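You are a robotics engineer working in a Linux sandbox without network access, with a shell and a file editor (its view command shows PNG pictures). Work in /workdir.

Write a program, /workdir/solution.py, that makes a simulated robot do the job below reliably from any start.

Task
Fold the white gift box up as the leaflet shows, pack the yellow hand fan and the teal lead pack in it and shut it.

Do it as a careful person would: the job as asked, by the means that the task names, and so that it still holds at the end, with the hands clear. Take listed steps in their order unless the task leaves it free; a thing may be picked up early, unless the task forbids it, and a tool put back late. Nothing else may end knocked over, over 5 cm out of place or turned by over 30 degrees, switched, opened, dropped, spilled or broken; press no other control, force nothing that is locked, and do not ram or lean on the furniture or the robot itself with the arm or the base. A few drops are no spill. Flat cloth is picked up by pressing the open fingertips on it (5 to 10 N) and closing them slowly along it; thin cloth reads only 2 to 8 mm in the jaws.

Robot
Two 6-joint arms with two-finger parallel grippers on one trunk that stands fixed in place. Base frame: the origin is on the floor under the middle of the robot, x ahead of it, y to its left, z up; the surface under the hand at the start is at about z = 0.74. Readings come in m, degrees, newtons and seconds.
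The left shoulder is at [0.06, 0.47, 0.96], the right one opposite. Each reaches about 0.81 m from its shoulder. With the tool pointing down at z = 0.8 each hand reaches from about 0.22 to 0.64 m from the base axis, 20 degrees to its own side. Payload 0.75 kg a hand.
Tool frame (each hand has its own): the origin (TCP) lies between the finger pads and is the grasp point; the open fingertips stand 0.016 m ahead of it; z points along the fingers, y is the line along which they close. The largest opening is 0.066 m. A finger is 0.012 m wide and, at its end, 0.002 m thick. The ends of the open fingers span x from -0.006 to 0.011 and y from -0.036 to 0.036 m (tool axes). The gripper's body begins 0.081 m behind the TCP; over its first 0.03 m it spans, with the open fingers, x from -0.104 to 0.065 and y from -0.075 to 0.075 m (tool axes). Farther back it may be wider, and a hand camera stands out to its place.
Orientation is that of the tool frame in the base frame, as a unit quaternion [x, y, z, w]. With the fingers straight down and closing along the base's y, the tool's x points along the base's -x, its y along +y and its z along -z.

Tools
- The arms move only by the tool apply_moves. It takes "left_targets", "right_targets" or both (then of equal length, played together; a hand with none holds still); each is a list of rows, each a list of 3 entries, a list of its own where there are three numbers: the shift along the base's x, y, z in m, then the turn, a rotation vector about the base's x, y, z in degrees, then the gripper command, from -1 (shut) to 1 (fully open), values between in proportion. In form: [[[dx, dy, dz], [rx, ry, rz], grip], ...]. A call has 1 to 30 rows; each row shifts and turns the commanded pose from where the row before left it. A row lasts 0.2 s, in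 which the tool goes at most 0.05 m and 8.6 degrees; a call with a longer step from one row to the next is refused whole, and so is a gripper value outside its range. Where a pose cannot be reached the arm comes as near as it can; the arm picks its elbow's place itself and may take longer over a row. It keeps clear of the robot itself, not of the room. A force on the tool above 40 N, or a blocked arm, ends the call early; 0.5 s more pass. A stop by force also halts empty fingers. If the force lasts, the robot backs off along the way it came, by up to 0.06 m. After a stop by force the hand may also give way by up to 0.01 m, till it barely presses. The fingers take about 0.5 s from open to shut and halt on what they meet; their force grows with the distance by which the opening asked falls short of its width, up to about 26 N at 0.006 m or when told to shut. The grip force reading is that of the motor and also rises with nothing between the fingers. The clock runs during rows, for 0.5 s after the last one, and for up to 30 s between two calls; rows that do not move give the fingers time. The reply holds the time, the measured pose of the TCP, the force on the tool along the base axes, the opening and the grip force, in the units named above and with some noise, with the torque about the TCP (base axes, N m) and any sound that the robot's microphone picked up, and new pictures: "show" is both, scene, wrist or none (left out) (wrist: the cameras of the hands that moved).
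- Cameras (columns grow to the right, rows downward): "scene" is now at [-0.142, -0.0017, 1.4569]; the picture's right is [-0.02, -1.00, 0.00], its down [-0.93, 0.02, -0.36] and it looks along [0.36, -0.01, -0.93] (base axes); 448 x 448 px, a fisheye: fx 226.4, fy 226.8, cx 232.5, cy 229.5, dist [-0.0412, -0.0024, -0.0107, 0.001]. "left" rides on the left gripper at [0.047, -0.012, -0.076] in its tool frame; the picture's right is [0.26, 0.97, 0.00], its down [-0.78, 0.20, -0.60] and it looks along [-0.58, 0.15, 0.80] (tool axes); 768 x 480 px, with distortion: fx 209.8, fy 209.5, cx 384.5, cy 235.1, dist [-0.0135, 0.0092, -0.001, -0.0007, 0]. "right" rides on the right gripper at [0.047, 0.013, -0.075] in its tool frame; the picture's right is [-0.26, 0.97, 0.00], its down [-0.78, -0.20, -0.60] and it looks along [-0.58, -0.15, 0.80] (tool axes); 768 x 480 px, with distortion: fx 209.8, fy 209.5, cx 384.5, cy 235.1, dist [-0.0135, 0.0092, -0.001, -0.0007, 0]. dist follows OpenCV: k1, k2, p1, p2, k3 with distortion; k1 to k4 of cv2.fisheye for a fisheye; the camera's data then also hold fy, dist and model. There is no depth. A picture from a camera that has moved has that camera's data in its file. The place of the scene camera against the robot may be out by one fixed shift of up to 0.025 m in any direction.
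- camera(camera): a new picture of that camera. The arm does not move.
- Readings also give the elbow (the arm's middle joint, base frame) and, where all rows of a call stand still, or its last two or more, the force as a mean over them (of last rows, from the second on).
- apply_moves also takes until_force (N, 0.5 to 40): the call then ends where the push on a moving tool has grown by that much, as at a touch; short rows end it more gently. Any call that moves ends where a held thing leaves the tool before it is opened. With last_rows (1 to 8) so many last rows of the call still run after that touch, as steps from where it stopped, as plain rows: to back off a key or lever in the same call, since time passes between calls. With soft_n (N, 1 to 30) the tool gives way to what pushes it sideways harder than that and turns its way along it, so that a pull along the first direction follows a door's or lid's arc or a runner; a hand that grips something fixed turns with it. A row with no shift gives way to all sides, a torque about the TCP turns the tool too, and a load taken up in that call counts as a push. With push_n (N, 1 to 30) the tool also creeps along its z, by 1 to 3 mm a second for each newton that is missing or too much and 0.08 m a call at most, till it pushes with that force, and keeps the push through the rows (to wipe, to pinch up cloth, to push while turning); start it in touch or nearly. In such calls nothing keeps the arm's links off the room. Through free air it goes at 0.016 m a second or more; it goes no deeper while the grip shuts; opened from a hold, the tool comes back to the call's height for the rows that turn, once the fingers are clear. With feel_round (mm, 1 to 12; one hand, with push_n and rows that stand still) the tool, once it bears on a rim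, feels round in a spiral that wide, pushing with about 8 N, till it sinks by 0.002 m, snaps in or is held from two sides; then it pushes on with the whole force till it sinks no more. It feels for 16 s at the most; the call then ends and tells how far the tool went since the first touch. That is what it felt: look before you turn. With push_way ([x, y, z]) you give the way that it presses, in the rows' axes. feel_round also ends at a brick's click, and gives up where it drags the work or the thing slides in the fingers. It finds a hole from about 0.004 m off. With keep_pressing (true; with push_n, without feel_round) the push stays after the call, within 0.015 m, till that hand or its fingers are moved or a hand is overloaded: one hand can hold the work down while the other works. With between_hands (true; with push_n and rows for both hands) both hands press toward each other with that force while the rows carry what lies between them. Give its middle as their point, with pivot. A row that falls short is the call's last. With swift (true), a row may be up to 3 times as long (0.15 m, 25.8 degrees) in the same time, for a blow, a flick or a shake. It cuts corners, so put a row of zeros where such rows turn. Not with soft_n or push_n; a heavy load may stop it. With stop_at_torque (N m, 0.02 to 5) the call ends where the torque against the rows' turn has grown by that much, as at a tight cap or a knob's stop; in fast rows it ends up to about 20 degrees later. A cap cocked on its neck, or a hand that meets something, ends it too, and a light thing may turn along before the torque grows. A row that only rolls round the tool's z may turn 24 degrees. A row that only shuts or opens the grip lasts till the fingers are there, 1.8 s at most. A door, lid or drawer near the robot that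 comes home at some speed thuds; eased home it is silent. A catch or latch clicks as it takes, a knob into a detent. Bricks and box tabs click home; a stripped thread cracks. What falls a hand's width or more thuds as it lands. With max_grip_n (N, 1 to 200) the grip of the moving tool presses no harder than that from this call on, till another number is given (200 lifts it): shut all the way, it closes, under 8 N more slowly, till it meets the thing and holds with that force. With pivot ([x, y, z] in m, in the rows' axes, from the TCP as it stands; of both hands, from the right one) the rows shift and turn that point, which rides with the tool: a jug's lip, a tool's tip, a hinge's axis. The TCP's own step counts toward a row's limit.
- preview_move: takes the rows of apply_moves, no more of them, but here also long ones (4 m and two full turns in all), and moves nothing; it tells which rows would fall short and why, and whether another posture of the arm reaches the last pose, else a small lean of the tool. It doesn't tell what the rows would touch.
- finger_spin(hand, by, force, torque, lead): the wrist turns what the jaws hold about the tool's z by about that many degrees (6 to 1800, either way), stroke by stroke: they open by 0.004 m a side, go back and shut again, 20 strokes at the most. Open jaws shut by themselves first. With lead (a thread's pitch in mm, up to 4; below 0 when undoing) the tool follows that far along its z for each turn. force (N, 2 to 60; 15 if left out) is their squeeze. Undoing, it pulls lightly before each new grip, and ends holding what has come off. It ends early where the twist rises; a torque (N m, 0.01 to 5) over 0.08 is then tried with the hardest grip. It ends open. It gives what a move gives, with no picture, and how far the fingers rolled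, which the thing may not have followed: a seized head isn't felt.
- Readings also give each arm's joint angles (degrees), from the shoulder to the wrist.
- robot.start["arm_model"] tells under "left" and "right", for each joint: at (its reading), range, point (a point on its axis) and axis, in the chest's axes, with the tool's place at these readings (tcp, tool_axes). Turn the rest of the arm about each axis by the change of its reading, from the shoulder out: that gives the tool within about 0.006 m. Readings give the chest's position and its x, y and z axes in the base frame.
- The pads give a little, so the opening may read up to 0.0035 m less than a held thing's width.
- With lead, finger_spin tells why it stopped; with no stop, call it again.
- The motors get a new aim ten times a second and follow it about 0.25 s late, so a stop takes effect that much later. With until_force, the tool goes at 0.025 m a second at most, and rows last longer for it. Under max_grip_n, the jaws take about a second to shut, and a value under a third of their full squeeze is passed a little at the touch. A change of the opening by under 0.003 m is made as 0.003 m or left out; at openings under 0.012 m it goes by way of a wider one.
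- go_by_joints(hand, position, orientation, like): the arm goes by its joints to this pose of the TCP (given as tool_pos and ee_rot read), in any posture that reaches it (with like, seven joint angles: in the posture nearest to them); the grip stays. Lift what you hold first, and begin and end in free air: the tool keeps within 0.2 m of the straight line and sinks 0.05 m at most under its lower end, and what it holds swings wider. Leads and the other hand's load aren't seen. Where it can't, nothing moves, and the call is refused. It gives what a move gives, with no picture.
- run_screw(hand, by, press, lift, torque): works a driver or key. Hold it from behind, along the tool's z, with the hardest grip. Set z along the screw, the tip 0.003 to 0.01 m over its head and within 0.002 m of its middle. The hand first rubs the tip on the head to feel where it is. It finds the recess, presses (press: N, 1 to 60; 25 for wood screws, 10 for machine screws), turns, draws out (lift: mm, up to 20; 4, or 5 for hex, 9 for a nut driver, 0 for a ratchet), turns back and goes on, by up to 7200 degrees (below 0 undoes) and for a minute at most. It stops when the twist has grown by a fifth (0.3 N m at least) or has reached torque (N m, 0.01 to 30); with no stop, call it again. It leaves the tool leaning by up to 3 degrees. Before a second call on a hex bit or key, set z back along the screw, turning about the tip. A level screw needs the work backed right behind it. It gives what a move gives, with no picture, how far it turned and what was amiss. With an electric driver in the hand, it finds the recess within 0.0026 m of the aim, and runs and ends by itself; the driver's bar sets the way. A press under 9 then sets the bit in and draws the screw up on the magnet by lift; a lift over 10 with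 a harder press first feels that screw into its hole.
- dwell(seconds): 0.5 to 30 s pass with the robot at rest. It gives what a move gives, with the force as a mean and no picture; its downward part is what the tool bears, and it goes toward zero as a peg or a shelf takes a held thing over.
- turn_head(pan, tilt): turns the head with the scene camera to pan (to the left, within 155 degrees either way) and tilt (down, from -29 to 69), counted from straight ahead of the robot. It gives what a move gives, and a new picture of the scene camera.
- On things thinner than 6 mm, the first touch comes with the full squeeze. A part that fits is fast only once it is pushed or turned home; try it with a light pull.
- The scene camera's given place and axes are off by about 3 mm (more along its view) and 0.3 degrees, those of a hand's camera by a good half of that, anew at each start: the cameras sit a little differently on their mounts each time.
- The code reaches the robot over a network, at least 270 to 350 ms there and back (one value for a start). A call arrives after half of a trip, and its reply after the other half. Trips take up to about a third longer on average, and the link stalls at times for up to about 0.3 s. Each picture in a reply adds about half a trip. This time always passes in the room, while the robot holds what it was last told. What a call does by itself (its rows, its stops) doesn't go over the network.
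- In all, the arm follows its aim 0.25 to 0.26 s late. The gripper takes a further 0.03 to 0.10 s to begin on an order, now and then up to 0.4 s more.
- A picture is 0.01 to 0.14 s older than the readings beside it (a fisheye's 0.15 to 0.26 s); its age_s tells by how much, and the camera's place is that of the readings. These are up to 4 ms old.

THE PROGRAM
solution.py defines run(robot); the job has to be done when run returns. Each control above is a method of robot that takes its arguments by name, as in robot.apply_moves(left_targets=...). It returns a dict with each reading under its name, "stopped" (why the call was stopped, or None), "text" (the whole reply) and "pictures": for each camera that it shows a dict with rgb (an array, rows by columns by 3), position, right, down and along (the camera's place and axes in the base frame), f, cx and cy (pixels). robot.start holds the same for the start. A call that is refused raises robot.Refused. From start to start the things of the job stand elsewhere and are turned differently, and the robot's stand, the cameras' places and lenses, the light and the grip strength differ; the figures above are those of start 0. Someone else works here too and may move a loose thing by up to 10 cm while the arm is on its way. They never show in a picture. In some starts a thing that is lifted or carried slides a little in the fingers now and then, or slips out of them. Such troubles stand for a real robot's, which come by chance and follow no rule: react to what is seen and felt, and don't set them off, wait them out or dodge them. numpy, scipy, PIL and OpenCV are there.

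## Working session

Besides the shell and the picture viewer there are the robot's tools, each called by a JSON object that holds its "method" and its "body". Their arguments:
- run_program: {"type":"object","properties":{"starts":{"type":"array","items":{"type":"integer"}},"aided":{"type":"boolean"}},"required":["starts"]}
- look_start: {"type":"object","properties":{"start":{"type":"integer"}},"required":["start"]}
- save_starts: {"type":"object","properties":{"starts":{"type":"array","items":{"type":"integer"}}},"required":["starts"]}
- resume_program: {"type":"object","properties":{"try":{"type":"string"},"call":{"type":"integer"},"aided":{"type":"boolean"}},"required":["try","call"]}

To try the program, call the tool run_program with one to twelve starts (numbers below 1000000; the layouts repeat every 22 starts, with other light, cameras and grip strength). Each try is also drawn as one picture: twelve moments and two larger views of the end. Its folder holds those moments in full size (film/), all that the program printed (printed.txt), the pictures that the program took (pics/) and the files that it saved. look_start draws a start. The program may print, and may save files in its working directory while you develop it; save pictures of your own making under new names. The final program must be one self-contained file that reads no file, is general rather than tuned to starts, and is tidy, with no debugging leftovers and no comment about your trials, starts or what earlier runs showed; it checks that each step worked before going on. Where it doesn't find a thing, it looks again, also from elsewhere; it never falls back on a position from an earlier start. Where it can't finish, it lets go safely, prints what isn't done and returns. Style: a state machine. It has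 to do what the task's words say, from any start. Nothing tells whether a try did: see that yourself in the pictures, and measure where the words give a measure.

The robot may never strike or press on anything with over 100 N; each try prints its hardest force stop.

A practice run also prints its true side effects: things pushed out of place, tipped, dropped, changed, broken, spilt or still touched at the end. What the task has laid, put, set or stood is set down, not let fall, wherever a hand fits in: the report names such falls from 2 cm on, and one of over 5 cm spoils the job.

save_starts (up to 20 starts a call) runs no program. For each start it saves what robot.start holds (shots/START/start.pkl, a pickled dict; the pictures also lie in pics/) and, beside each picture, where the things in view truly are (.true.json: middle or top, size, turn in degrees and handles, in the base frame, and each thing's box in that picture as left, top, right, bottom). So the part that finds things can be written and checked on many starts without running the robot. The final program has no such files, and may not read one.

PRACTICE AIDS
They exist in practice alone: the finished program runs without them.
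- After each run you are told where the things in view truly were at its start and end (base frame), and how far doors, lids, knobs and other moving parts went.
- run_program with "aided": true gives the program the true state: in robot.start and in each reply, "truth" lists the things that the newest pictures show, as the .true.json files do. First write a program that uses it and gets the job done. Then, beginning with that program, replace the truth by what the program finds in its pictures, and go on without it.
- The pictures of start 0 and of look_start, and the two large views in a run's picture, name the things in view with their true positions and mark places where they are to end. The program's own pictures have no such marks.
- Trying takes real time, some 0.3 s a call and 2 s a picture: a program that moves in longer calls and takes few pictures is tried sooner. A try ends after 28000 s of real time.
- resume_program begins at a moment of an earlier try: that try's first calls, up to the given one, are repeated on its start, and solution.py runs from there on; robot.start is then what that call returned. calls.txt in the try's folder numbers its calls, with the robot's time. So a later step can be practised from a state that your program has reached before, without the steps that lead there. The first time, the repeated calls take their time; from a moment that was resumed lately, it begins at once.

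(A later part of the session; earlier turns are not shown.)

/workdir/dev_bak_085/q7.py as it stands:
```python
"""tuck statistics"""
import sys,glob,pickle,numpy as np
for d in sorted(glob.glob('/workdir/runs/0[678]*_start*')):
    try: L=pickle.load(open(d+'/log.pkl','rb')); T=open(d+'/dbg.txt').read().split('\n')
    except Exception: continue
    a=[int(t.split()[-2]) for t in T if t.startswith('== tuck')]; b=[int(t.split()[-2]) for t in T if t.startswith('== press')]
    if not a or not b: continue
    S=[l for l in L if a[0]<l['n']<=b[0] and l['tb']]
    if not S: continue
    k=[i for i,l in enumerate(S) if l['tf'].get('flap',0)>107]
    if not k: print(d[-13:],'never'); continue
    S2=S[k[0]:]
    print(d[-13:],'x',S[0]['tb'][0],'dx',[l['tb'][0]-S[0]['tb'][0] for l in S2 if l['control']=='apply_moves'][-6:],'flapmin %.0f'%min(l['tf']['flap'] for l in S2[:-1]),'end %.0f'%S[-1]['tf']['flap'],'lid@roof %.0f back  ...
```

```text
truly, parts that move: white gift box right back ear turns from 90 (shut) to 0 (open) degrees: 0 at the start, -75.5 to 152.5 on the way, 89.5 at the end; white gift box right outer wall turns from 90 (shut) to 0 (open) degrees: -0 at the start, -0.1 to 90.1 on the way, 89.7 at the end; white gift box right wall top turns from 90 (shut) to 0 (open) degrees: 0 at the start, -3.4 to 92.4 on the way, 88.3 at the end; white gift box right inner wall turns from 90 (shut) to 0 (open) degrees: 0 at the start, -0.2 to 108.8 on the way, 91.2 at the end; white gift box right lid wing turns from 90 (shut) to 0 (open) degrees: 0 at the start, 0 to 172 on the way, 93.9 at the end; white gift box right front ear turns from 90 (shut) to 0 (open) degrees: -0 at the start, -75.6 to 168.2 on the way, 89.5 at the end; white gift box back wall turns from 90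 (shut) to 0 (open) degrees: -0 at the start, -0 to 165.9 on the way, 90.8 at the end; white gift box left outer wall turns from 90 (shut) to 0 (open) degrees: -0 at the start, -0.1 to 90.3 on the way, 89.7 at the end
Done: the box is folded, packed and shut.
n331 real 691 (385, 2, -1.0, 0) lid=91

start 108: the program ran to its end; ended at 811 s after 350 calls; force stops 0; side effects: none; picture: runs/087_start108/film.png
truly, at the start (base frame, m): white gift box middle [0.282, -0.07, 0.741], turned -114.0 degrees; yellow hand fan middle [0.406, 0.406, 0.774], turned -71.0 degrees; white gift box inside top [0.285, -0.072, 0.742], turned -114.0 degrees; teal lead pack middle [0.278, -0.391, 0.751], turned -70.0 degrees; white gift box right lid wing middle [0.391, -0.27, 0.741], turned to 0.0 degrees (shut 90.0, open 0.0); white gift box right back ear middle [0.307, -0.234, 0.741], turned to 0.0 degrees (shut 90.0, open 0.0); white gift box lid middle [0.447, -0.143, 0.741], turned to -0.0 degrees (shut 90.0, open 0.0); white gift box back wall middle [0.365, -0.107, 0.741], turned to -0.0 degrees (shut 90.0, open 0.0); white gift box tuck flap middle [0.527, -0.179, 0.741], turned to -0.0 degrees (shut 90.0, open 0.0); white gift box right outer wall middle [0.219, -0.213, 0.741], turned to -0.0 degrees (shut 90.0, open 0.0); white gift box right wall top middle [0.202, -0.249, 0.741], turned to 0.0 degrees (shut 90.0, open 0.0); white gift box left front ear middle [0.257, 0.094, 0.741], turned to -0.0 degrees (shut 90.0, open 0.0); white gift box left outer wall middle [0.345, 0.073, 0.741], turned to -0.0 degrees (shut 90.0, open 0.0); white gift box right inner wall middle [0.186, -0.285, 0.741], turned to 0.0 degrees (shut 90.0, open 0.0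); white gift box left wall top middle [0.361, 0.109, 0.741], turned to 0.0 degrees (shut 90.0, open 0.0); white gift box left inner wall middle [0.377, 0.145, 0.741], turned to 0.0 degrees (shut 90.0, open 0.0)
truly, at the end (base frame, m): white gift box middle [0.386, 0.002, 0.741], turned -92.0 degrees; white gift box right wall top middle [0.383, -0.115, 0.816], turned to 89.0 degrees (shut 90.0, open 0.0); white gift box left wall top middle [0.389, 0.118, 0.816], turned to 88.0 degrees (shut 90.0, open 0.0); white gift box right lid wing middle [0.384, -0.105, 0.786], turned to 95.9 degrees (shut 90.0, open 0.0); white gift box right outer wall middle [0.383, -0.117, 0.779], turned to 89.7 degrees (shut 90.0, open 0.0); white gift box left lid wing middle [0.39, 0.111, 0.786], turned to 90.5 degrees (shut 90.0, open 0.0); white gift box right inner wall middle [0.383, -0.112, 0.779], turned to 90.5 degrees (shut 90.0, open 0.0); white gift box left outer wall middle [0.389, 0.12, 0.779], turned to 89.7 degrees (shut 90.0, open 0.0); white gift box left inner wall middle [0.389, 0.115, 0.779], turned to 91.4 degrees (shut 90.0, open 0.0); white gift box lid middle [0.386, 0.002, 0.814], turned to 91.3 degrees (shut 90.0, open 0.0); white gift box back wall middle [0.439, 0.0, 0.779], turned to 90.9 degrees (shut 90.0, open 0.0); white gift box front wall middle [0.332, 0.003, 0.778], turned to 89.4 degrees (shut 90.0, open 0.0); white gift box tuck flap middle [0.334, 0.003, 0.777], turned to 88.3 degrees (shut 90.0, open 0.0); gift box leaflet middle [0.711, 0.029, 0.873], turned -92.0 degrees
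truly, parts that move: white gift box right lid wing turns from 90 (shut) to 0 (open) degrees: 0 at the start, 0 to 172 on the way, 95.9 at the end; white gift box right back ear turns from 90 (shut) to 0 (open) degrees: 0 at the start, -74 to 156 on the way, 89.5 at the end; white gift box lid turns from 90 (shut) to 0 (open) degrees: -0 at the start, -140 to 91.3 on the way, 91.3 at the end; white gift box back wall turns from 90 (shut) to 0 (open) degrees: -0 at the start, -0 to 165.1 on the way, 90.9 at the end; white gift box tuck flap turns from 90 (shut) to 0 (open) degrees: -0 at the start, -0 to 112.8 on the way, 88.3 at the end; white gift box right outer wall turns from 90 (shut) to 0 (open) degrees: -0 at the start, -0 to 90.3 on the way, 89.7 at the end; white gift box right wall top turns from 90 (shut) to 0 (open) degrees: 0 at the start, 0 to 98.5 on the way, 89 at the end; white gift box left front ear turns from 90 (shut) to 0 (open) degrees: -0 at the start, -75.2 to 166.3 on the way, 89.5 at the end
Done: the box is folded, packed and shut.
n350 real 784 (386, 2, -2.0, 0) lid=91

start 104: the program ran to its end; ended at 787 s after 348 calls; force stops 0; side effects: none; picture: runs/087_start104/film.png
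truly, at the start (base frame, m): white gift box middle [0.283, -0.063, 0.741], turned -94.0 degrees; yellow hand fan middle [0.38, 0.341, 0.774], turned -58.0 degrees; white gift box inside top [0.287, -0.063, 0.742], turned -94.0 degrees; teal lead pack middle [0.405, -0.329, 0.751], turned -14.0 degrees; white gift box right back ear middle [0.362, -0.208, 0.741], turned to 0.0 degrees (shut 90.0, open 0.0); white gift box right lid wing middle [0.454, -0.213, 0.741], turned to 0.0 degrees (shut 90.0, open 0.0); white gift box right outer wall middle [0.272, -0.218, 0.741], turned to -0.0 degrees (shut 90.0, open 0.0); white gift box back wall middle [0.374, -0.069, 0.741], turned to -0.0 degrees (shut 90.0, open 0.0); white gift box left back ear middle [0.381, 0.07, 0.741], turned to 0.0 degrees (shut 90.0, open 0.0); white gift box right wall top middle [0.269, -0.258, 0.741], turned to 0.0 degrees (shut 90.0, open 0.0); white gift box left outer wall middle [0.294, 0.093, 0.741], turned to -0.0 degrees (shut 90.0, open 0.0); white gift box left wall top middle [0.296, 0.133, 0.741], turned to 0.0 degrees (shut 90.0, open 0.0); white gift box left inner wall middle [0.299, 0.172, 0.741], turned to 0.0 degrees (shut 90.0, open 0.0); white gift box lid middle [0.463, -0.075, 0.741], turned to -0.0 degrees (shut 90.0, open 0.0); white gift box right inner wall middle [0.267, -0.297, 0.741], turned to 0.0 degrees (shut 90.0, open 0.0); white gift box left lid wing middle [0.473, 0.063, 0.741], turned to 0.0 degrees (shut 90.0, open 0.0)
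truly, at the end (base frame, m): white gift box middle [0.398, -0.001, 0.741], turned -93.0 degrees; white gift box left wall top middle [0.405, 0.115, 0.816], turned to 87.6 degrees (shut 90.0, open 0.0); white gift box right wall top middle [0.391, -0.117, 0.816], turned to 88.9 degrees (shut 90.0, open 0.0); white gift box left lid wing middle [0.405, 0.108, 0.786], turned to 91.9 degrees (shut 90.0, open 0.0); white gift box left outer wall middle [0.405, 0.117, 0.779], turned to 89.7 degrees (shut 90.0, open 0.0); white gift box right lid wing middle [0.392, -0.11, 0.786], turned to 91.9 degrees (shut 90.0, open 0.0); white gift box right outer wall middle [0.39, -0.12, 0.779], turned to 89.7 degrees (shut 90.0, open 0.0); white gift box left inner wall middle [0.404, 0.112, 0.779], turned to 91.9 degrees (shut 90.0, open 0.0); white gift box right inner wall middle [0.391, -0.114, 0.779], turned to 90.6 degrees (shut 90.0, open 0.0); white gift box lid middle [0.398, -0.001, 0.814], turned to 91.4 degrees (shut 90.0, open 0.0); white gift box back wall middle [0.45, -0.004, 0.779], turned to 90.8 degrees (shut 90.0, open 0.0); white gift box front wall middle [0.344, 0.002, 0.778], turned to 89.4 degrees (shut 90.0, open 0.0); gift box leaflet middle [0.724, -0.032, 0.873], turned -90.0 degrees; manual carton middle [0.7, -0.5, 0.795], turned -88.0 degrees
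truly, parts that move: white gift box right back ear turns from 90 (shut) to 0 (open) degrees: 0 at the start, -77.8 to 150.3 on the way, 89.5 at the end; white gift box right lid wing turns from 90 (shut) to 0 (open) degrees: 0 at the start, 0 to 172 on the way, 91.9 at the end; white gift box right outer wall turns from 90 (shut) to 0 (open) degrees: -0 at the start, -0 to 90.3 on the way, 89.7 at the end; white gift box back wall turns from 90 (shut) to 0 (open) degrees: -0 at the start, -0 to 166.3 on the way, 90.8 at the end; white gift box left back ear turns from 90 (shut) to 0 (open) degrees: 0 at the start, -77.8 to 152.1 on the way, 89.5 at the end; white gift box right wall top turns from 90 (shut) to 0 (open) degrees: 0 at the start, -3.5 to 94.3 on the way, 88.9 at the end; white gift box left outer wall turns from 90 (shut) to 0 (open) degrees: -0 at the start, -0.3 to 90.3 on the way, 89.7 at the end; white gift box left wall top turns from 90 (shut) to 0 (open) degrees: 0 at the start, -3.4 to 92.3 on the way, 87.6 at the end
Trouble in "tuck the flap in": stopped in row 7 (left hand): the held thing left the tool; the commanded pose is now the measured one.
Done: the box is folded, packed and shut.
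n348 real 769 (398, -1, -3.0, 0) lid=91

start 42: the program ran to its end; ended at 786 s after 345 calls; force stops 1, the hardest at 40 N; side effects: none; picture: runs/087_start42/film.png
truly, at the start (base frame, m): white gift box middle [0.282, -0.07, 0.741], turned -114.0 degrees; yellow hand fan middle [0.406, 0.406, 0.774], turned -71.0 degrees; white gift box inside top [0.285, -0.072, 0.742], turned -114.0 degrees; teal lead pack middle [0.278, -0.391, 0.751], turned -70.0 degrees; white gift box left wall top middle [0.361, 0.109, 0.741], turned to 0.0 degrees (shut 90.0, open 0.0); white gift box left inner wall middle [0.377, 0.145, 0.741], turned to 0.0 degrees (shut 90.0, open 0.0); white gift box left outer wall middle [0.345, 0.073, 0.741], turned to -0.0 degrees (shut 90.0, open 0.0); white gift box left front ear middle [0.257, 0.094, 0.741], turned to -0.0 degrees (shut 90.0, open 0.0); white gift box left back ear middle [0.42, 0.022, 0.741], turned to 0.0 degrees (shut 90.0, open 0.0); white gift box back wall middle [0.365, -0.107, 0.741], turned to -0.0 degrees (shut 90.0, open 0.0); white gift box right back ear middle [0.307, -0.234, 0.741], turned to 0.0 degrees (shut 90.0, open 0.0); white gift box right outer wall middle [0.219, -0.213, 0.741], turned to -0.0 degrees (shut 90.0, open 0.0); white gift box lid middle [0.447, -0.143, 0.741], turned to -0.0 degrees (shut 90.0, open 0.0); white gift box right lid wing middle [0.391, -0.27, 0.741], turned to 0.0 degrees (shut 90.0, open 0.0); white gift box right wall top middle [0.202, -0.249, 0.741], turned to 0.0 degrees (shut 90.0, open 0.0); white gift box front wall middle [0.199, -0.033, 0.741], turned to -0.0 degrees (shut 90.0, open 0.0)
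truly, at the end (base frame, m): white gift box left wall top middle [0.389, 0.12, 0.816], turned to 86.8 degrees (shut 90.0, open 0.0); white gift box right wall top middle [0.387, -0.113, 0.816], turned to 89.3 degrees (shut 90.0, open 0.0); white gift box left lid wing middle [0.39, 0.113, 0.786], turned to 91.4 degrees (shut 90.0, open 0.0); white gift box left outer wall middle [0.389, 0.122, 0.779], turned to 89.7 degrees (shut 90.0, open 0.0); white gift box left inner wall middle [0.389, 0.117, 0.779], turned to 92.7 degrees (shut 90.0, open 0.0); white gift box right lid wing middle [0.388, -0.105, 0.786], turned to 93.7 degrees (shut 90.0, open 0.0); white gift box right outer wall middle [0.387, -0.115, 0.779], turned to 89.7 degrees (shut 90.0, open 0.0); white gift box right inner wall middle [0.387, -0.11, 0.779], turned to 90.2 degrees (shut 90.0, open 0.0); white gift box lid middle [0.388, 0.003, 0.814], turned to 91.4 degrees (shut 90.0, open 0.0); white gift box back wall middle [0.441, 0.003, 0.779], turned to 90.8 degrees (shut 90.0, open 0.0); white gift box front wall middle [0.334, 0.004, 0.778], turned to 89.4 degrees (shut 90.0, open 0.0); white gift box tuck flap middle [0.336, 0.004, 0.777], turned to 88.2 degrees (shut 90.0, open 0.0); gift box leaflet middle [0.71, 0.029, 0.873], turned -92.0 degrees
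truly, parts that move: white gift box left wall top turns from 90 (shut) to 0 (open) degrees: 0 at the start, -1.7 to 92.6 on the way, 86.8 at the end; white gift box left inner wall turns from 90 (shut) to 0 (open) degrees: 0 at the start, -0.3 to 107.6 on the way, 92.7 at the end; white gift box left outer wall turns from 90 (shut) to 0 (open) degrees: -0 at the start, -0.2 to 90.3 on the way, 89.7 at the end; white gift box left front ear turns from 90 (shut) to 0 (open) degrees: -0 at the start, -75.1 to 167.5 on the way, 89.5 at the end; white gift box left back ear turns from 90 (shut) to 0 (open) degrees: 0 at the start, -72.6 to 152.3 on the way, 89.5 at the end; white gift box back wall turns from 90 (shut) to 0 (open) degrees: -0 at the start, -0 to 164.8 on the way, 90.8 at the end; white gift box right back ear turns from 90 (shut) to 0 (open) degrees: 0 at the start, -72.6 to 153.5 on the way, 89.5 at the end; white gift box right outer wall turns from 90 (shut) to 0 (open) degrees: -0 at the start, -0 to 90.3 on the way, 89.7 at the end
Done: the box is folded, packed and shut.
n345 real 747 (388, 3, 0.0, 0) lid=91

start 110: the program ran to its end; ended at 975 s after 455 calls; force stops 0; side effects: none; picture: runs/087_start110/film.png
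truly, at the start (base frame, m): white gift box middle [0.365, -0.142, 0.741], turned -119.0 degrees; yellow hand fan middle [0.522, 0.285, 0.774], turned -55.0 degrees; white gift box inside top [0.369, -0.144, 0.742], turned -119.0 degrees; teal lead pack middle [0.352, -0.448, 0.751], turned 29.0 degrees; white gift box left front ear middle [0.356, 0.023, 0.741], turned to -0.0 degrees (shut 90.0, open 0.0); white gift box left outer wall middle [0.442, -0.006, 0.741], turned to -0.0 degrees (shut 90.0, open 0.0); white gift box left wall top middle [0.462, 0.028, 0.741], turned to 0.0 degrees (shut 90.0, open 0.0); white gift box right back ear middle [0.374, -0.308, 0.741], turned to 0.0 degrees (shut 90.0, open 0.0); white gift box right lid wing middle [0.455, -0.351, 0.741], turned to 0.0 degrees (shut 90.0, open 0.0); white gift box left inner wall middle [0.481, 0.063, 0.741], turned to 0.0 degrees (shut 90.0, open 0.0); white gift box front wall middle [0.286, -0.097, 0.741], turned to -0.0 degrees (shut 90.0, open 0.0); white gift box back wall middle [0.445, -0.187, 0.741], turned to -0.0 degrees (shut 90.0, open 0.0); white gift box lid middle [0.523, -0.231, 0.741], turned to -0.0 degrees (shut 90.0, open 0.0); white gift box right outer wall middle [0.288, -0.278, 0.741], turned to -0.0 degrees (shut 90.0, open 0.0); white gift box right wall top middle [0.269, -0.313, 0.741], turned to 0.0 degrees (shut 90.0, open 0.0); white gift box left back ear middle [0.512, -0.064, 0.741], turned to 0.0 degrees (shut 90.0, open 0.0)
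truly, at the end (base frame, m): white gift box middle [0.431, -0.034, 0.794], turned -35.0 degrees; white gift box inside top [0.431, -0.035, 0.798], turned -35.0 degrees; white gift box right wall top middle [0.484, -0.164, 0.795], turned to 72.4 degrees (shut 90.0, open 0.0); white gift box right back ear middle [0.506, -0.13, 0.824], turned to 89.4 degrees (shut 90.0, open 0.0); white gift box right inner wall middle [0.488, -0.127, 0.795], turned to 83.6 degrees (shut 90.0, open 0.0); white gift box right outer wall middle [0.507, -0.133, 0.795], turned to 88.8 degrees (shut 90.0, open 0.0); white gift box back wall middle [0.41, -0.065, 0.848], turned to 90.5 degrees (shut 90.0, open 0.0); white gift box lid middle [0.388, -0.096, 0.795], turned to 89.4 degrees (shut 90.0, open 0.0); white gift box left outer wall middle [0.313, 0.003, 0.795], turned to 89.7 degrees (shut 90.0, open 0.0); white gift box front wall middle [0.41, -0.065, 0.741], turned to 89.8 degrees (shut 90.0, open 0.0)
truly, parts that move: white gift box left front ear turns from 90 (shut) to 0 (open) degrees: -0 at the start, -75.5 to 164.3 on the way, 89.5 at the end; white gift box left outer wall turns from 90 (shut) to 0 (open) degrees: -0 at the start, -0.7 to 90.3 on the way, 89.7 at the end; white gift box left wall top turns from 90 (shut) to 0 (open) degrees: 0 at the start, -3.7 to 93.4 on the way, 87.2 at the end; white gift box right back ear turns from 90 (shut) to 0 (open) degrees: 0 at the start, -72.8 to 153.9 on the way, 89.4 at the end; white gift box right lid wing turns from 90 (shut) to 0 (open) degrees: 0 at the start, 0 to 172 on the way, 113.3 at the end; white gift box left inner wall turns from 90 (shut) to 0 (open) degrees: 0 at the start, 0 to 107.5 on the way, 91.7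 at the end; white gift box front wall turns from 90 (shut) to 0 (open) degrees: -0 at the start, -0 to 163.7 on the way, 89.8 at the end; white gift box back wall turns from 90 (shut) to 0 (open) degrees: -0 at the start, -0 to 165.1 on the way, 90.5 at the end
Trouble in "press the lid shut": the lid has sprung open.
Trouble in "tuck the flap in": stopped in row 6 (left hand): the held thing left the tool; the commanded pose is now the measured one.
Trouble in "press the lid shut": the lid has sprung open.
Trouble in "return to the lid": a pose is out of reach.
Trouble in "return to the lid": a pose is out of reach.
Trouble in "return to the lid": a pose is out of reach.
Trouble in "return to the lid": a pose is out of reach.
Not done: return to the lid, fold the wings in, swing the lid over, tuck the flap in, press the lid shut.
n455 real 916 (431, -34, 55.0, 90) lid=89

start 111: the program ran to its end; ended at 815 s after 354 calls; force stops 0; side effects: none; picture: runs/087_start111/film.png
truly, at the start (base frame, m): white gift box middle [0.305, -0.015, 0.741], turned -121.0 degrees; yellow hand fan middle [0.439, 0.25, 0.774], turned 139.0 degrees; white gift box inside top [0.308, -0.017, 0.742], turned -121.0 degrees; teal lead pack middle [0.326, -0.32, 0.751], turned -145.0 degrees; white gift box left outer wall middle [0.385, 0.119, 0.741], turned to 0.0 degrees (shut 90.0, open 0.0); white gift box left front ear middle [0.3, 0.15, 0.741], turned to -0.0 degrees (shut 90.0, open 0.0); white gift box left wall top middle [0.405, 0.153, 0.741], turned to -0.0 degrees (shut 90.0, open 0.0); white gift box left back ear middle [0.453, 0.059, 0.741], turned to 0.0 degrees (shut 90.0, open 0.0); white gift box left inner wall middle [0.425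, 0.187, 0.741], turned to -0.0 degrees (shut 90.0, open 0.0); white gift box front wall middle [0.227, 0.031, 0.741], turned to -0.0 degrees (shut 90.0, open 0.0); white gift box right lid wing middle [0.39, -0.227, 0.741], turned to 0.0 degrees (shut 90.0, open 0.0); white gift box back wall middle [0.383, -0.062, 0.741], turned to -0.0 degrees (shut 90.0, open 0.0); white gift box right back ear middle [0.31, -0.181, 0.741], turned to 0.0 degrees (shut 90.0, open 0.0); white gift box lid middle [0.46, -0.108, 0.741], turned to -0.0 degrees (shut 90.0, open 0.0); white gift box left lid wing middle [0.531, 0.011, 0.741], turned to 0.0 degrees (shut 90.0, open 0.0); white gift box right outer wall middle [0.225, -0.149, 0.741], turned to -0.0 degrees (shut 90.0, open 0.0)
truly, at the end (base frame, m): white gift box middle [0.384, 0.019, 0.741], turned -92.0 degrees; white gift box left wall top middle [0.388, 0.136, 0.816], turned to 82.9 degrees (shut 90.0, open 0.0); white gift box right wall top middle [0.38, -0.097, 0.816], turned to 88.0 degrees (shut 90.0, open 0.0); white gift box left lid wing middle [0.389, 0.126, 0.786], turned to 96.2 degrees (shut 90.0, open 0.0); white gift box left outer wall middle [0.388, 0.138, 0.779], turned to 89.7 degrees (shut 90.0, open 0.0); white gift box left inner wall middle [0.388, 0.133, 0.78], turned to 96.5 degrees (shut 90.0, open 0.0); white gift box right lid wing middle [0.381, -0.089, 0.786], turned to 92.8 degrees (shut 90.0, open 0.0); white gift box right outer wall middle [0.38, -0.099, 0.779], turned to 89.7 degrees (shut 90.0, open 0.0); white gift box right inner wall middle [0.38, -0.094, 0.779], turned to 91.4 degrees (shut 90.0, open 0.0); white gift box lid middle [0.384, 0.019, 0.814], turned to 91.4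 degrees (shut 90.0, open 0.0); white gift box back wall middle [0.437, 0.018, 0.779], turned to 90.9 degrees (shut 90.0, open 0.0); white gift box front wall middle [0.33, 0.021, 0.778], turned to 89.4 degrees (shut 90.0, open 0.0); gift box leaflet middle [0.719, -0.095, 0.873], turned -92.0 degrees
truly, parts that move: white gift box left outer wall turns from 90 (shut) to 0 (open) degrees: 0 at the start, -0.3 to 90.1 on the way, 89.7 at the end; white gift box left front ear turns from 90 (shut) to 0 (open) degrees: -0 at the start, -75.3 to 169.5 on the way, 89.5 at the end; white gift box left wall top turns from 90 (shut) to 0 (open) degrees: -0 at the start, -1.7 to 93.3 on the way, 82.9 at the end; white gift box left back ear turns from 90 (shut) to 0 (open) degrees: 0 at the start, -75 to 151.2 on the way, 89.5 at the end; white gift box left inner wall turns from 90 (shut) to 0 (open) degrees: -0 at the start, -0.2 to 108.2 on the way, 96.5 at the end; white gift box front wall turns from 90 (shut) to 0 (open) degrees: -0 at the start, -0 to 163.8 on the way, 89.4 at the end; white gift box right lid wing turns from 90 (shut) to 0 (open) degrees: 0 at the start, 0 to 172 on the way, 92.8 at the end; white gift box back wall turns from 90 (shut) to 0 (open) degrees: -0 at the start, -0 to 165.4 on the way, 90.9 at the end
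Done: the box is folded, packed and shut.
n354 real 764 (384, 19, -2.0, 0) lid=91

start 112: the program ran to its end; ended at 755 s after 343 calls; force stops 0; side effects: none; picture: runs/087_start112/film.png
truly, at the start (base frame, m): white gift box middle [0.312, 0.018, 0.741], turned -87.0 degrees; yellow hand fan middle [0.448, 0.446, 0.774], turned -15.0 degrees; white gift box inside top [0.316, 0.018, 0.742], turned -87.0 degrees; teal lead pack middle [0.44, -0.285, 0.751], turned -155.0 degrees; white gift box right outer wall middle [0.322, -0.138, 0.741], turned to -0.0 degrees (shut 90.0, open 0.0); white gift box right wall top middle [0.324, -0.177, 0.741], turned to 0.0 degrees (shut 90.0, open 0.0); white gift box right back ear middle [0.41, -0.116, 0.741], turned to 0.0 degrees (shut 90.0, open 0.0); white gift box right inner wall middle [0.327, -0.217, 0.741], turned to 0.0 degrees (shut 90.0, open 0.0); white gift box right front ear middle [0.232, -0.127, 0.741], turned to -0.0 degrees (shut 90.0, open 0.0); white gift box back wall middle [0.403, 0.024, 0.741], turned to -0.0 degrees (shut 90.0, open 0.0); white gift box left back ear middle [0.393, 0.163, 0.741], turned to 0.0 degrees (shut 90.0, open 0.0); white gift box left wall top middle [0.301, 0.214, 0.741], turned to 0.0 degrees (shut 90.0, open 0.0); white gift box right lid wing middle [0.501, -0.109, 0.741], turned to 0.0 degrees (shut 90.0, open 0.0); white gift box left outer wall middle [0.303, 0.174, 0.741], turned to -0.0 degrees (shut 90.0, open 0.0); white gift box front wall middle [0.222, 0.013, 0.741], turned to -0.0 degrees (shut 90.0, open 0.0); white gift box left inner wall middle [0.298, 0.253, 0.741], turned to 0.0 degrees (shut 90.0, open 0.0)
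truly, at the end (base frame, m): white gift box middle [0.386, 0.009, 0.741], turned -91.0 degrees; white gift box left wall top middle [0.388, 0.125, 0.816], turned to 87.3 degrees (shut 90.0, open 0.0); white gift box right wall top middle [0.385, -0.108, 0.816], turned to 89.7 degrees (shut 90.0, open 0.0); white gift box left lid wing middle [0.389, 0.115, 0.786], turned to 96.2 degrees (shut 90.0, open 0.0); white gift box left outer wall middle [0.388, 0.127, 0.779], turned to 89.7 degrees (shut 90.0, open 0.0); white gift box right lid wing middle [0.386, -0.101, 0.786], turned to 90.8 degrees (shut 90.0, open 0.0); white gift box left inner wall middle [0.388, 0.122, 0.779], turned to 92.1 degrees (shut 90.0, open 0.0); white gift box right outer wall middle [0.385, -0.11, 0.779], turned to 89.7 degrees (shut 90.0, open 0.0); white gift box right inner wall middle [0.385, -0.105, 0.779], turned to 89.7 degrees (shut 90.0, open 0.0); white gift box lid middle [0.386, 0.009, 0.814], turned to 91.3 degrees (shut 90.0, open 0.0); white gift box back wall middle [0.439, 0.008, 0.779], turned to 91.0 degrees (shut 90.0, open 0.0); white gift box front wall middle [0.332, 0.009, 0.778], turned to 89.3 degrees (shut 90.0, open 0.0); white gift box tuck flap middle [0.334, 0.009, 0.777], turned to 88.4 degrees (shut 90.0, open 0.0); gift box leaflet middle [0.762, 0.002, 0.873], turned -92.0 degrees
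truly, parts that move: white gift box right outer wall turns from 90 (shut) to 0 (open) degrees: -0 at the start, -0.3 to 90.3 on the way, 89.7 at the end; white gift box right wall top turns from 90 (shut) to 0 (open) degrees: 0 at the start, -1.7 to 92.9 on the way, 89.7 at the end; white gift box right back ear turns from 90 (shut) to 0 (open) degrees: 0 at the start, -76.1 to 152.6 on the way, 89.5 at the end; white gift box right inner wall turns from 90 (shut) to 0 (open) degrees: 0 at the start, 0 to 106.8 on the way, 89.7 at the end; white gift box right front ear turns from 90 (shut) to 0 (open) degrees: -0 at the start, -74.3 to 158 on the way, 89.5 at the end; white gift box back wall turns from 90 (shut) to 0 (open) degrees: -0 at the start, -0 to 165.7 on the way, 91 at the end; white gift box left back ear turns from 90 (shut) to 0 (open) degrees: 0 at the start, -76.1 to 153.9 on the way, 89.5 at the end; white gift box left wall top turns from 90 (shut) to 0 (open) degrees: 0 at the start, -3.3 to 91.1 on the way, 87.3 at the end
Done: the box is folded, packed and shut.
n343 real 747 (386, 9, -1.0, 0) lid=91

start 113: the program ran to its end; ended at 802 s after 357 calls; force stops 0; side effects: none; picture: runs/087_start113/film.png
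truly, at the start (base frame, m): white gift box middle [0.331, 0.029, 0.741], turned -97.0 degrees; yellow hand fan middle [0.549, 0.343, 0.774], turned 13.0 degrees; white gift box inside top [0.335, 0.029, 0.742], turned -97.0 degrees; teal lead pack middle [0.421, -0.259, 0.751], turned 108.0 degrees; white gift box right outer wall middle [0.311, -0.126, 0.741], turned to -0.0 degrees (shut 90.0, open 0.0); white gift box right back ear middle [0.402, -0.121, 0.741], turned to 0.0 degrees (shut 90.0, open 0.0); white gift box left inner wall middle [0.361, 0.262, 0.741], turned to 0.0 degrees (shut 90.0, open 0.0); white gift box right wall top middle [0.306, -0.165, 0.741], turned to 0.0 degrees (shut 90.0, open 0.0); white gift box left wall top middle [0.356, 0.223, 0.741], turned to 0.0 degrees (shut 90.0, open 0.0); white gift box left back ear middle [0.438, 0.156, 0.741], turned to 0.0 degrees (shut 90.0, open 0.0); white gift box left outer wall middle [0.351, 0.184, 0.741], turned to -0.0 degrees (shut 90.0, open 0.0); white gift box right front ear middle [0.225, -0.098, 0.741], turned to -0.0 degrees (shut 90.0, open 0.0); white gift box back wall middle [0.422, 0.017, 0.741], turned to -0.0 degrees (shut 90.0, open 0.0); white gift box right inner wall middle [0.301, -0.204, 0.741], turned to 0.0 degrees (shut 90.0, open 0.0); white gift box left lid wing middle [0.528, 0.143, 0.741], turned to 0.0 degrees (shut 90.0, open 0.0); white gift box right lid wing middle [0.493, -0.131, 0.741], turned to 0.0 degrees (shut 90.0, open 0.0)
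truly, at the end (base frame, m): white gift box middle [0.389, 0.002, 0.741], turned -94.0 degrees; white gift box left wall top middle [0.397, 0.118, 0.816], turned to 85.9 degrees (shut 90.0, open 0.0); white gift box right wall top middle [0.381, -0.114, 0.816], turned to 89.7 degrees (shut 90.0, open 0.0); white gift box left lid wing middle [0.398, 0.111, 0.786], turned to 92.0 degrees (shut 90.0, open 0.0); white gift box left outer wall middle [0.397, 0.12, 0.779], turned to 89.7 degrees (shut 90.0, open 0.0); white gift box left inner wall middle [0.397, 0.115, 0.779], turned to 93.5 degrees (shut 90.0, open 0.0); white gift box right lid wing middle [0.383, -0.106, 0.786], turned to 94.1 degrees (shut 90.0, open 0.0); white gift box right outer wall middle [0.381, -0.116, 0.779], turned to 89.7 degrees (shut 90.0, open 0.0); white gift box left back ear middle [0.426, 0.116, 0.776], turned to 89.5 degrees (shut 90.0, open 0.0); white gift box right inner wall middle [0.382, -0.111, 0.779], turned to 89.8 degrees (shut 90.0, open 0.0); white gift box lid middle [0.389, 0.002, 0.814], turned to 91.5 degrees (shut 90.0, open 0.0); white gift box back wall middle [0.442, -0.001, 0.779], turned to 90.8 degrees (shut 90.0, open 0.0); white gift box front wall middle [0.335, 0.006, 0.778], turned to 89.4 degrees (shut 90.0, open 0.0); white gift box tuck flap middle [0.338, 0.006, 0.777], turned to 88.2 degrees (shut 90.0, open 0.0); gift box leaflet middle [0.761, 0.097, 0.873], turned -90.0 degrees; manual carton middle [0.75, -0.4, 0.795], turned -88.0 degrees
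truly, parts that move: white gift box right outer wall turns from 90 (shut) to 0 (open) degrees: -0 at the start, -0 to 90.3 on the way, 89.7 at the end; white gift box right back ear turns from 90 (shut) to 0 (open) degrees: 0 at the start, -71.3 to 152.5 on the way, 89.5 at the end; white gift box left inner wall turns from 90 (shut) to 0 (open) degrees: 0 at the start, 0 to 107.7 on the way, 93.5 at the end; white gift box right wall top turns from 90 (shut) to 0 (open) degrees: 0 at the start, -3.7 to 92.8 on the way, 89.7 at the end; white gift box left wall top turns from 90 (shut) to 0 (open) degrees: 0 at the start, -1.8 to 90.6 on the way, 85.9 at the end; white gift box left back ear turns from 90 (shut) to 0 (open) degrees: 0 at the start, -71.3 to 153.6 on the way, 89.5 at the end; white gift box left outer wall turns from 90 (shut) to 0 (open) degrees: -0 at the start, -0.2 to 90 on the way, 89.7 at the end; white gift box right front ear turns from 90 (shut) to 0 (open) degrees: -0 at the start, -74.8 to 162.9 on the way, 89.5 at the end
Done: the box is folded, packed and shut.
n357 real 778 (389, 2, -4.0, 0) lid=92

start 114: the program ran to its end; ended at 777 s after 339 calls; force stops 0; side effects: none; picture: runs/087_start114/film.png
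truly, at the start (base frame, m): white gift box middle [0.338, -0.105, 0.741], turned -60.0 degrees; yellow hand fan middle [0.51, 0.328, 0.774], turned 47.0 degrees; white gift box inside top [0.342, -0.103, 0.742], turned -60.0 degrees; teal lead pack middle [0.312, -0.442, 0.751], turned -11.0 degrees; white gift box right outer wall middle [0.417, -0.24, 0.741], turned to -0.0 degrees (shut 90.0, open 0.0); white gift box right wall top middle [0.437, -0.274, 0.741], turned to 0.0 degrees (shut 90.0, open 0.0); white gift box right front ear middle [0.332, -0.271, 0.741], turned to -0.0 degrees (shut 90.0, open 0.0); white gift box right inner wall middle [0.457, -0.308, 0.741], turned to 0.0 degrees (shut 90.0, open 0.0); white gift box right back ear middle [0.486, -0.181, 0.741], turned to 0.0 degrees (shut 90.0, open 0.0); white gift box front wall middle [0.26, -0.151, 0.741], turned to -0.0 degrees (shut 90.0, open 0.0); white gift box back wall middle [0.417, -0.059, 0.741], turned to -0.0 degrees (shut 90.0, open 0.0); white gift box left outer wall middle [0.26, 0.029, 0.741], turned to -0.0 degrees (shut 90.0, open 0.0); white gift box left wall top middle [0.24, 0.064, 0.741], turned to 0.0 degrees (shut 90.0, open 0.0); white gift box left back ear middle [0.345, 0.06, 0.741], turned to 0.0 degrees (shut 90.0, open 0.0); white gift box left inner wall middle [0.22, 0.098, 0.741], turned to 0.0 degrees (shut 90.0, open 0.0); white gift box right lid wing middle [0.564, -0.133, 0.741], turned to 0.0 degrees (shut 90.0, open 0.0)
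truly, at the end (base frame, m): white gift box middle [0.382, -0.005, 0.741], turned -92.0 degrees; white gift box left wall top middle [0.386, 0.111, 0.816], turned to 87.4 degrees (shut 90.0, open 0.0); white gift box right wall top middle [0.378, -0.121, 0.816], turned to 91.5 degrees (shut 90.0, open 0.0); white gift box left lid wing middle [0.387, 0.104, 0.786], turned to 92.6 degrees (shut 90.0, open 0.0); white gift box right lid wing middle [0.379, -0.113, 0.786], turned to 94.2 degrees (shut 90.0, open 0.0); white gift box left outer wall middle [0.386, 0.114, 0.779], turned to 89.7 degrees (shut 90.0, open 0.0); white gift box right outer wall middle [0.378, -0.123, 0.779], turned to 89.7 degrees (shut 90.0, open 0.0); white gift box left inner wall middle [0.386, 0.109, 0.779], turned to 92.0 degrees (shut 90.0, open 0.0); white gift box right inner wall middle [0.378, -0.118, 0.779], turned to 88.2 degrees (shut 90.0, open 0.0); white gift box lid middle [0.382, -0.005, 0.814], turned to 91.5 degrees (shut 90.0, open 0.0); white gift box back wall middle [0.435, -0.007, 0.779], turned to 90.8 degrees (shut 90.0, open 0.0); white gift box front wall middle [0.328, -0.003, 0.778], turned to 89.4 degrees (shut 90.0, open 0.0); gift box leaflet middle [0.767, -0.099, 0.873], turned -91.0 degrees
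truly, parts that move: white gift box right outer wall turns from 90 (shut) to 0 (open) degrees: -0 at the start, -0.2 to 90.3 on the way, 89.7 at the end; white gift box right wall top turns from 90 (shut) to 0 (open) degrees: 0 at the start, -2.4 to 96.6 on the way, 91.5 at the end; white gift box right front ear turns from 90 (shut) to 0 (open) degrees: -0 at the start, -76.9 to 160.6 on the way, 89.5 at the end; white gift box right inner wall turns from 90 (shut) to 0 (open) degrees: 0 at the start, -0.1 to 90.3 on the way, 88.2 at the end; white gift box right back ear turns from 90 (shut) to 0 (open) degrees: 0 at the start, -71 to 151.2 on the way, 89.5 at the end; white gift box front wall turns from 90 (shut) to 0 (open) degrees: -0 at the start, -0 to 164.1 on the way, 89.4 at the end; white gift box back wall turns from 90 (shut) to 0 (open) degrees: -0 at the start, -0 to 164.6 on the way, 90.8 at the end; white gift box left outer wall turns from 90 (shut) to 0 (open) degrees: -0 at the start, -0.1 to 90.1 on the way, 89.7 at the end
Trouble in "tuck the flap in": stopped in row 1 (left hand): the held thing left the tool; the commanded pose is now the measured one.
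Done: the box is folded, packed and shut.
n339 real 756 (382, -5, -2.0, 0) lid=92

start 115: the program ran to its end; ended at 845 s after 385 calls; force stops 0; side effects: none; picture: runs/087_start115/film.png
truly, at the start (base frame, m): white gift box middle [0.341, 0.078, 0.741], turned -114.0 degrees; yellow hand fan middle [0.553, 0.484, 0.774], turned 107.0 degrees; white gift box inside top [0.344, 0.076, 0.742], turned -114.0 degrees; teal lead pack middle [0.51, -0.275, 0.751], turned -106.0 degrees; white gift box left outer wall middle [0.404, 0.221, 0.741], turned to -0.0 degrees (shut 90.0, open 0.0); white gift box left wall top middle [0.42, 0.257, 0.741], turned to 0.0 degrees (shut 90.0, open 0.0); white gift box left inner wall middle [0.436, 0.293, 0.741], turned to 0.0 degrees (shut 90.0, open 0.0); white gift box right back ear middle [0.366, -0.086, 0.741], turned to 0.0 degrees (shut 90.0, open 0.0); white gift box left front ear middle [0.315, 0.242, 0.741], turned to -0.0 degrees (shut 90.0, open 0.0); white gift box right outer wall middle [0.278, -0.065, 0.741], turned to -0.0 degrees (shut 90.0, open 0.0); white gift box left back ear middle [0.479, 0.17, 0.741], turned to 0.0 degrees (shut 90.0, open 0.0); white gift box right wall top middle [0.262, -0.101, 0.741], turned to 0.0 degrees (shut 90.0, open 0.0); white gift box back wall middle [0.424, 0.041, 0.741], turned to -0.0 degrees (shut 90.0, open 0.0); white gift box right lid wing middle [0.45, -0.122, 0.741], turned to 0.0 degrees (shut 90.0, open 0.0); white gift box right inner wall middle [0.246, -0.137, 0.741], turned to 0.0 degrees (shut 90.0, open 0.0); white gift box right front ear middle [0.203, -0.014, 0.741], turned to -0.0 degrees (shut 90.0, open 0.0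)
truly, at the end (base frame, m): white gift box middle [0.381, 0.001, 0.741], turned -92.0 degrees; white gift box left wall top middle [0.386, 0.117, 0.816], turned to 86.7 degrees (shut 90.0, open 0.0); white gift box right wall top middle [0.376, -0.115, 0.816], turned to 92.6 degrees (shut 90.0, open 0.0); white gift box left lid wing middle [0.386, 0.108, 0.786], turned to 94.9 degrees (shut 90.0, open 0.0); white gift box left outer wall middle [0.386, 0.119, 0.779], turned to 89.7 degrees (shut 90.0, open 0.0); white gift box left inner wall middle [0.385, 0.114, 0.779], turned to 92.8 degrees (shut 90.0, open 0.0); white gift box right lid wing middle [0.378, -0.108, 0.786], turned to 92.2 degrees (shut 90.0, open 0.0); white gift box right outer wall middle [0.376, -0.117, 0.779], turned to 89.7 degrees (shut 90.0, open 0.0); white gift box right inner wall middle [0.376, -0.113, 0.779], turned to 87.4 degrees (shut 90.0, open 0.0); white gift box lid middle [0.381, 0.001, 0.814], turned to 91.4 degrees (shut 90.0, open 0.0); white gift box back wall middle [0.434, -0.001, 0.779], turned to 90.8 degrees (shut 90.0, open 0.0); white gift box front wall middle [0.327, 0.003, 0.778], turned to 89.4 degrees (shut 90.0, open 0.0); white gift box tuck flap middle [0.329, 0.003, 0.777], turned to 88.2 degrees (shut 90.0, open 0.0); gift box leaflet middle [0.758, 0.031, 0.873], turned -93.0 degrees
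truly, parts that move: white gift box left outer wall turns from 90 (shut) to 0 (open) degrees: -0 at the start, -0.2 to 90.3 on the way, 89.7 at the end; white gift box left wall top turns from 90 (shut) to 0 (open) degrees: 0 at the start, -3.4 to 91 on the way, 86.7 at the end; white gift box left inner wall turns from 90 (shut) to 0 (open) degrees: 0 at the start, 0 to 107.1 on the way, 92.8 at the end; white gift box right back ear turns from 90 (shut) to 0 (open) degrees: 0 at the start, -73.8 to 155.7 on the way, 89.5 at the end; white gift box left front ear turns from 90 (shut) to 0 (open) degrees: -0 at the start, -76.3 to 165.2 on the way, 89.5 at the end; white gift box right outer wall turns from 90 (shut) to 0 (open) degrees: -0 at the start, -0 to 90.3 on the way, 89.7 at the end; white gift box left back ear turns from 90 (shut) to 0 (open) degrees: 0 at the start, -73.8 to 153.3 on the way, 89.5 at the end; white gift box right wall top turns from 90 (shut) to 0 (open) degrees: 0 at the start, -1.4 to 98.5 on the way, 92.6 at the end
Done: the box is folded, packed and shut.
n385 real 822 (381, 1, -2.0, 0) lid=91
```

```bash
cd /workdir; python3 dev/q7.py 087; cat dev/q7.py | head -60; cat dev/lg.py
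```

```text
100 rim [ -47. -112.   78.] rw 95 dx 6 lid 36 46 46 49 53 57 61 65 65 67 | flap 113 108 106 107 108 109 111 112 105 106 | lag 2 3 5 4 4 4 5 3 | stops 1
102 rim [ -45. -113.   76.] rw 94 dx 7 lid 43 44 48 53 57 60 67 65 69 | flap 113 113 113 113 113 113 113 111 105 | lag 4 2 2 2 3 -1 -2 | stops 0
104 rim [ -44. -111.   77.] rw 94 dx 13 lid 32 36 40 44 49 53 59 67 66 68 68 68 68 | flap 113 113 113 113 113 113 113 113 108 106 106 106 106 | lag 3 4 4 4 4 3 2 -0 -2 1 -1 | stops 1
108 rim [ -44. -112.   77.] rw 96 dx 4 lid 38 39 40 42 47 51 56 61 61 65 | flap 113 112 112 112 112 112 112 112 111 106 | lag 4 3 6 5 5 4 1 1 | stops 1
110 rim [ -67. -127.   59.] rw 91 dx 28 lid 57 60 59 63 67 70 74 74 74 | flap 79 73 70 69 69 67 66 64 44 | lag 1 2 1 -0 1 1 -1 | stops 0
111 rim [ -48. -111.   76.] rw 93 dx 1 lid 38 39 42 47 51 55 62 62 66 | flap 110 108 107 109 109 110 111 111 106 | lag 6 7 6 5 6 2 0 | stops 0
112 rim [ -47. -109.   77.] rw 91 dx 9 lid 43 44 48 52 56 60 64 68 67 70 | flap 109 107 108 110 110 110 110 113 104 105 | lag 4 4 3 4 3 5 2 0 | stops 0
113 rim [ -47. -112.   78.] rw 94 dx 8 lid 47 47 51 55 61 65 62 72 | flap 113 113 113 113 113 113 109 104 | lag 1 1 1 0 0 1 | stops 0
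114 rim [ -46. -110.   78.] rw 94 dx 2 lid 34 34 39 43 48 53 58 66 65 66 66 66 66 66 66 | flap 113 113 113 113 113 113 113 113 113 106 106 106 106 106 106 | lag 4 6 5 5 5 5 1 1 -3 2 -0 0 3 | stops 1
115 rim [ -46. -113.   76.] rw 92 dx 7 lid 47 49 53 58 63 62 64 72 | flap 106 106 108 108 109 105 105 103 | lag 1 1 -2 -2 -2 -0 | stops 0
 42 rim [ -45. -114.   75.] rw 94 dx 5 lid 50 49 53 58 62 61 73 | flap 111 111 111 111 112 106 103 | lag -1 -1 -1 -2 -1 | stops 0
 99 rim [ -44. -113.   77.] rw 93 dx 9 lid 45 45 49 54 58 62 66 64 70 | flap 110 112 112 114 114 115 116 106 104 | lag 2 3 2 3 2 2 2 | stops 0
"""tuck statistics"""
import sys,glob
exec(open('/workdir/dev/viewer.py').read().split("if __name__")[0])
np.set_printoptions(precision=1,suppress=True,linewidth=200)
for d in sorted(glob.glob(f'/workdir/runs/{sys.argv[1]}*_start*')):
    try: L=pickle.load(open(d+'/log.pkl','rb')); T=open(d+'/dbg.txt').read().split('\n')
    except Exception: continue
    a=[int(t.split()[-2]) for t in T if t.startswith('== tuck')]; b=[int(t.split()[-2]) for t in T if t.startswith('== press')]
    if not a or not b: continue
    S=[l for l in L if a[0]<l['n']<=b[0] and l['tb']]
    k=[i for i,l in enumerate(S) if l['tag'].startswith('lower')][0]-1
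    bx,P=logged(S[k]); S2=[l for l in S[k:] if l['control']=='apply_moves']
    lag=[logged(l)[1]['left'].tip[2]-l['goal']['left']['tip'][2] for l in S2[1:-1]]
    print(d.split('start')[1].rjust(3),'rim',bx.local(P['right'].tip).round(),'rw %.0f'%S[k]['tf']['right wing'],'dx',S2[-1]['tb'][0]-S[0]['tb'][0],'lid',*['%.0f'%l['tf']['lid'] for l in S2],'| flap',*['%.0f'%l['tf']['flap'] for l in S2],'| lag',*['%.0f'%x for x in lag],'| stops',sum(bool(l['r']['stopped']) for l in S[k:]))
"""lg.py RUN a b [names] : per-call forces, tips and true folds"""
import sys,glob
exec(open('/workdir/dev/viewer.py').read().split("if __name__")[0])
np.set_printoptions(precision=1,suppress=True,linewidth=200)
L=pickle.load(open(sorted(glob.glob(f'/workdir/runs/{sys.argv[1]}*'))[-1]+'/log.pkl','rb'))
sh=lambda n: n if ' ' not in n else ''.join(w[0] for w in n.split())
for l in L:
    if int(sys.argv[2])<=l['n']<=int(sys.argv[3]):
        r=l['r']; st=pickle.loads(l['state']); b=Box(**st['box']); _,P=logged(l) if l['tb'] else (0,{})
        print(l['n'],l['tag'][:14].ljust(14),'t%.0f'%r['time_s'],*['%s %s g%.1f F%s'%(h[0],b.local(P[h].tip),P[h].gap,np.round(r[h+'_ft_force']).astype(int)) for h in HANDS],l['tb'],*['%s=%.0f'%(sh(k),v) for k,v in l['tf'].items() if sh(k) in sys.argv[4:]])
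```

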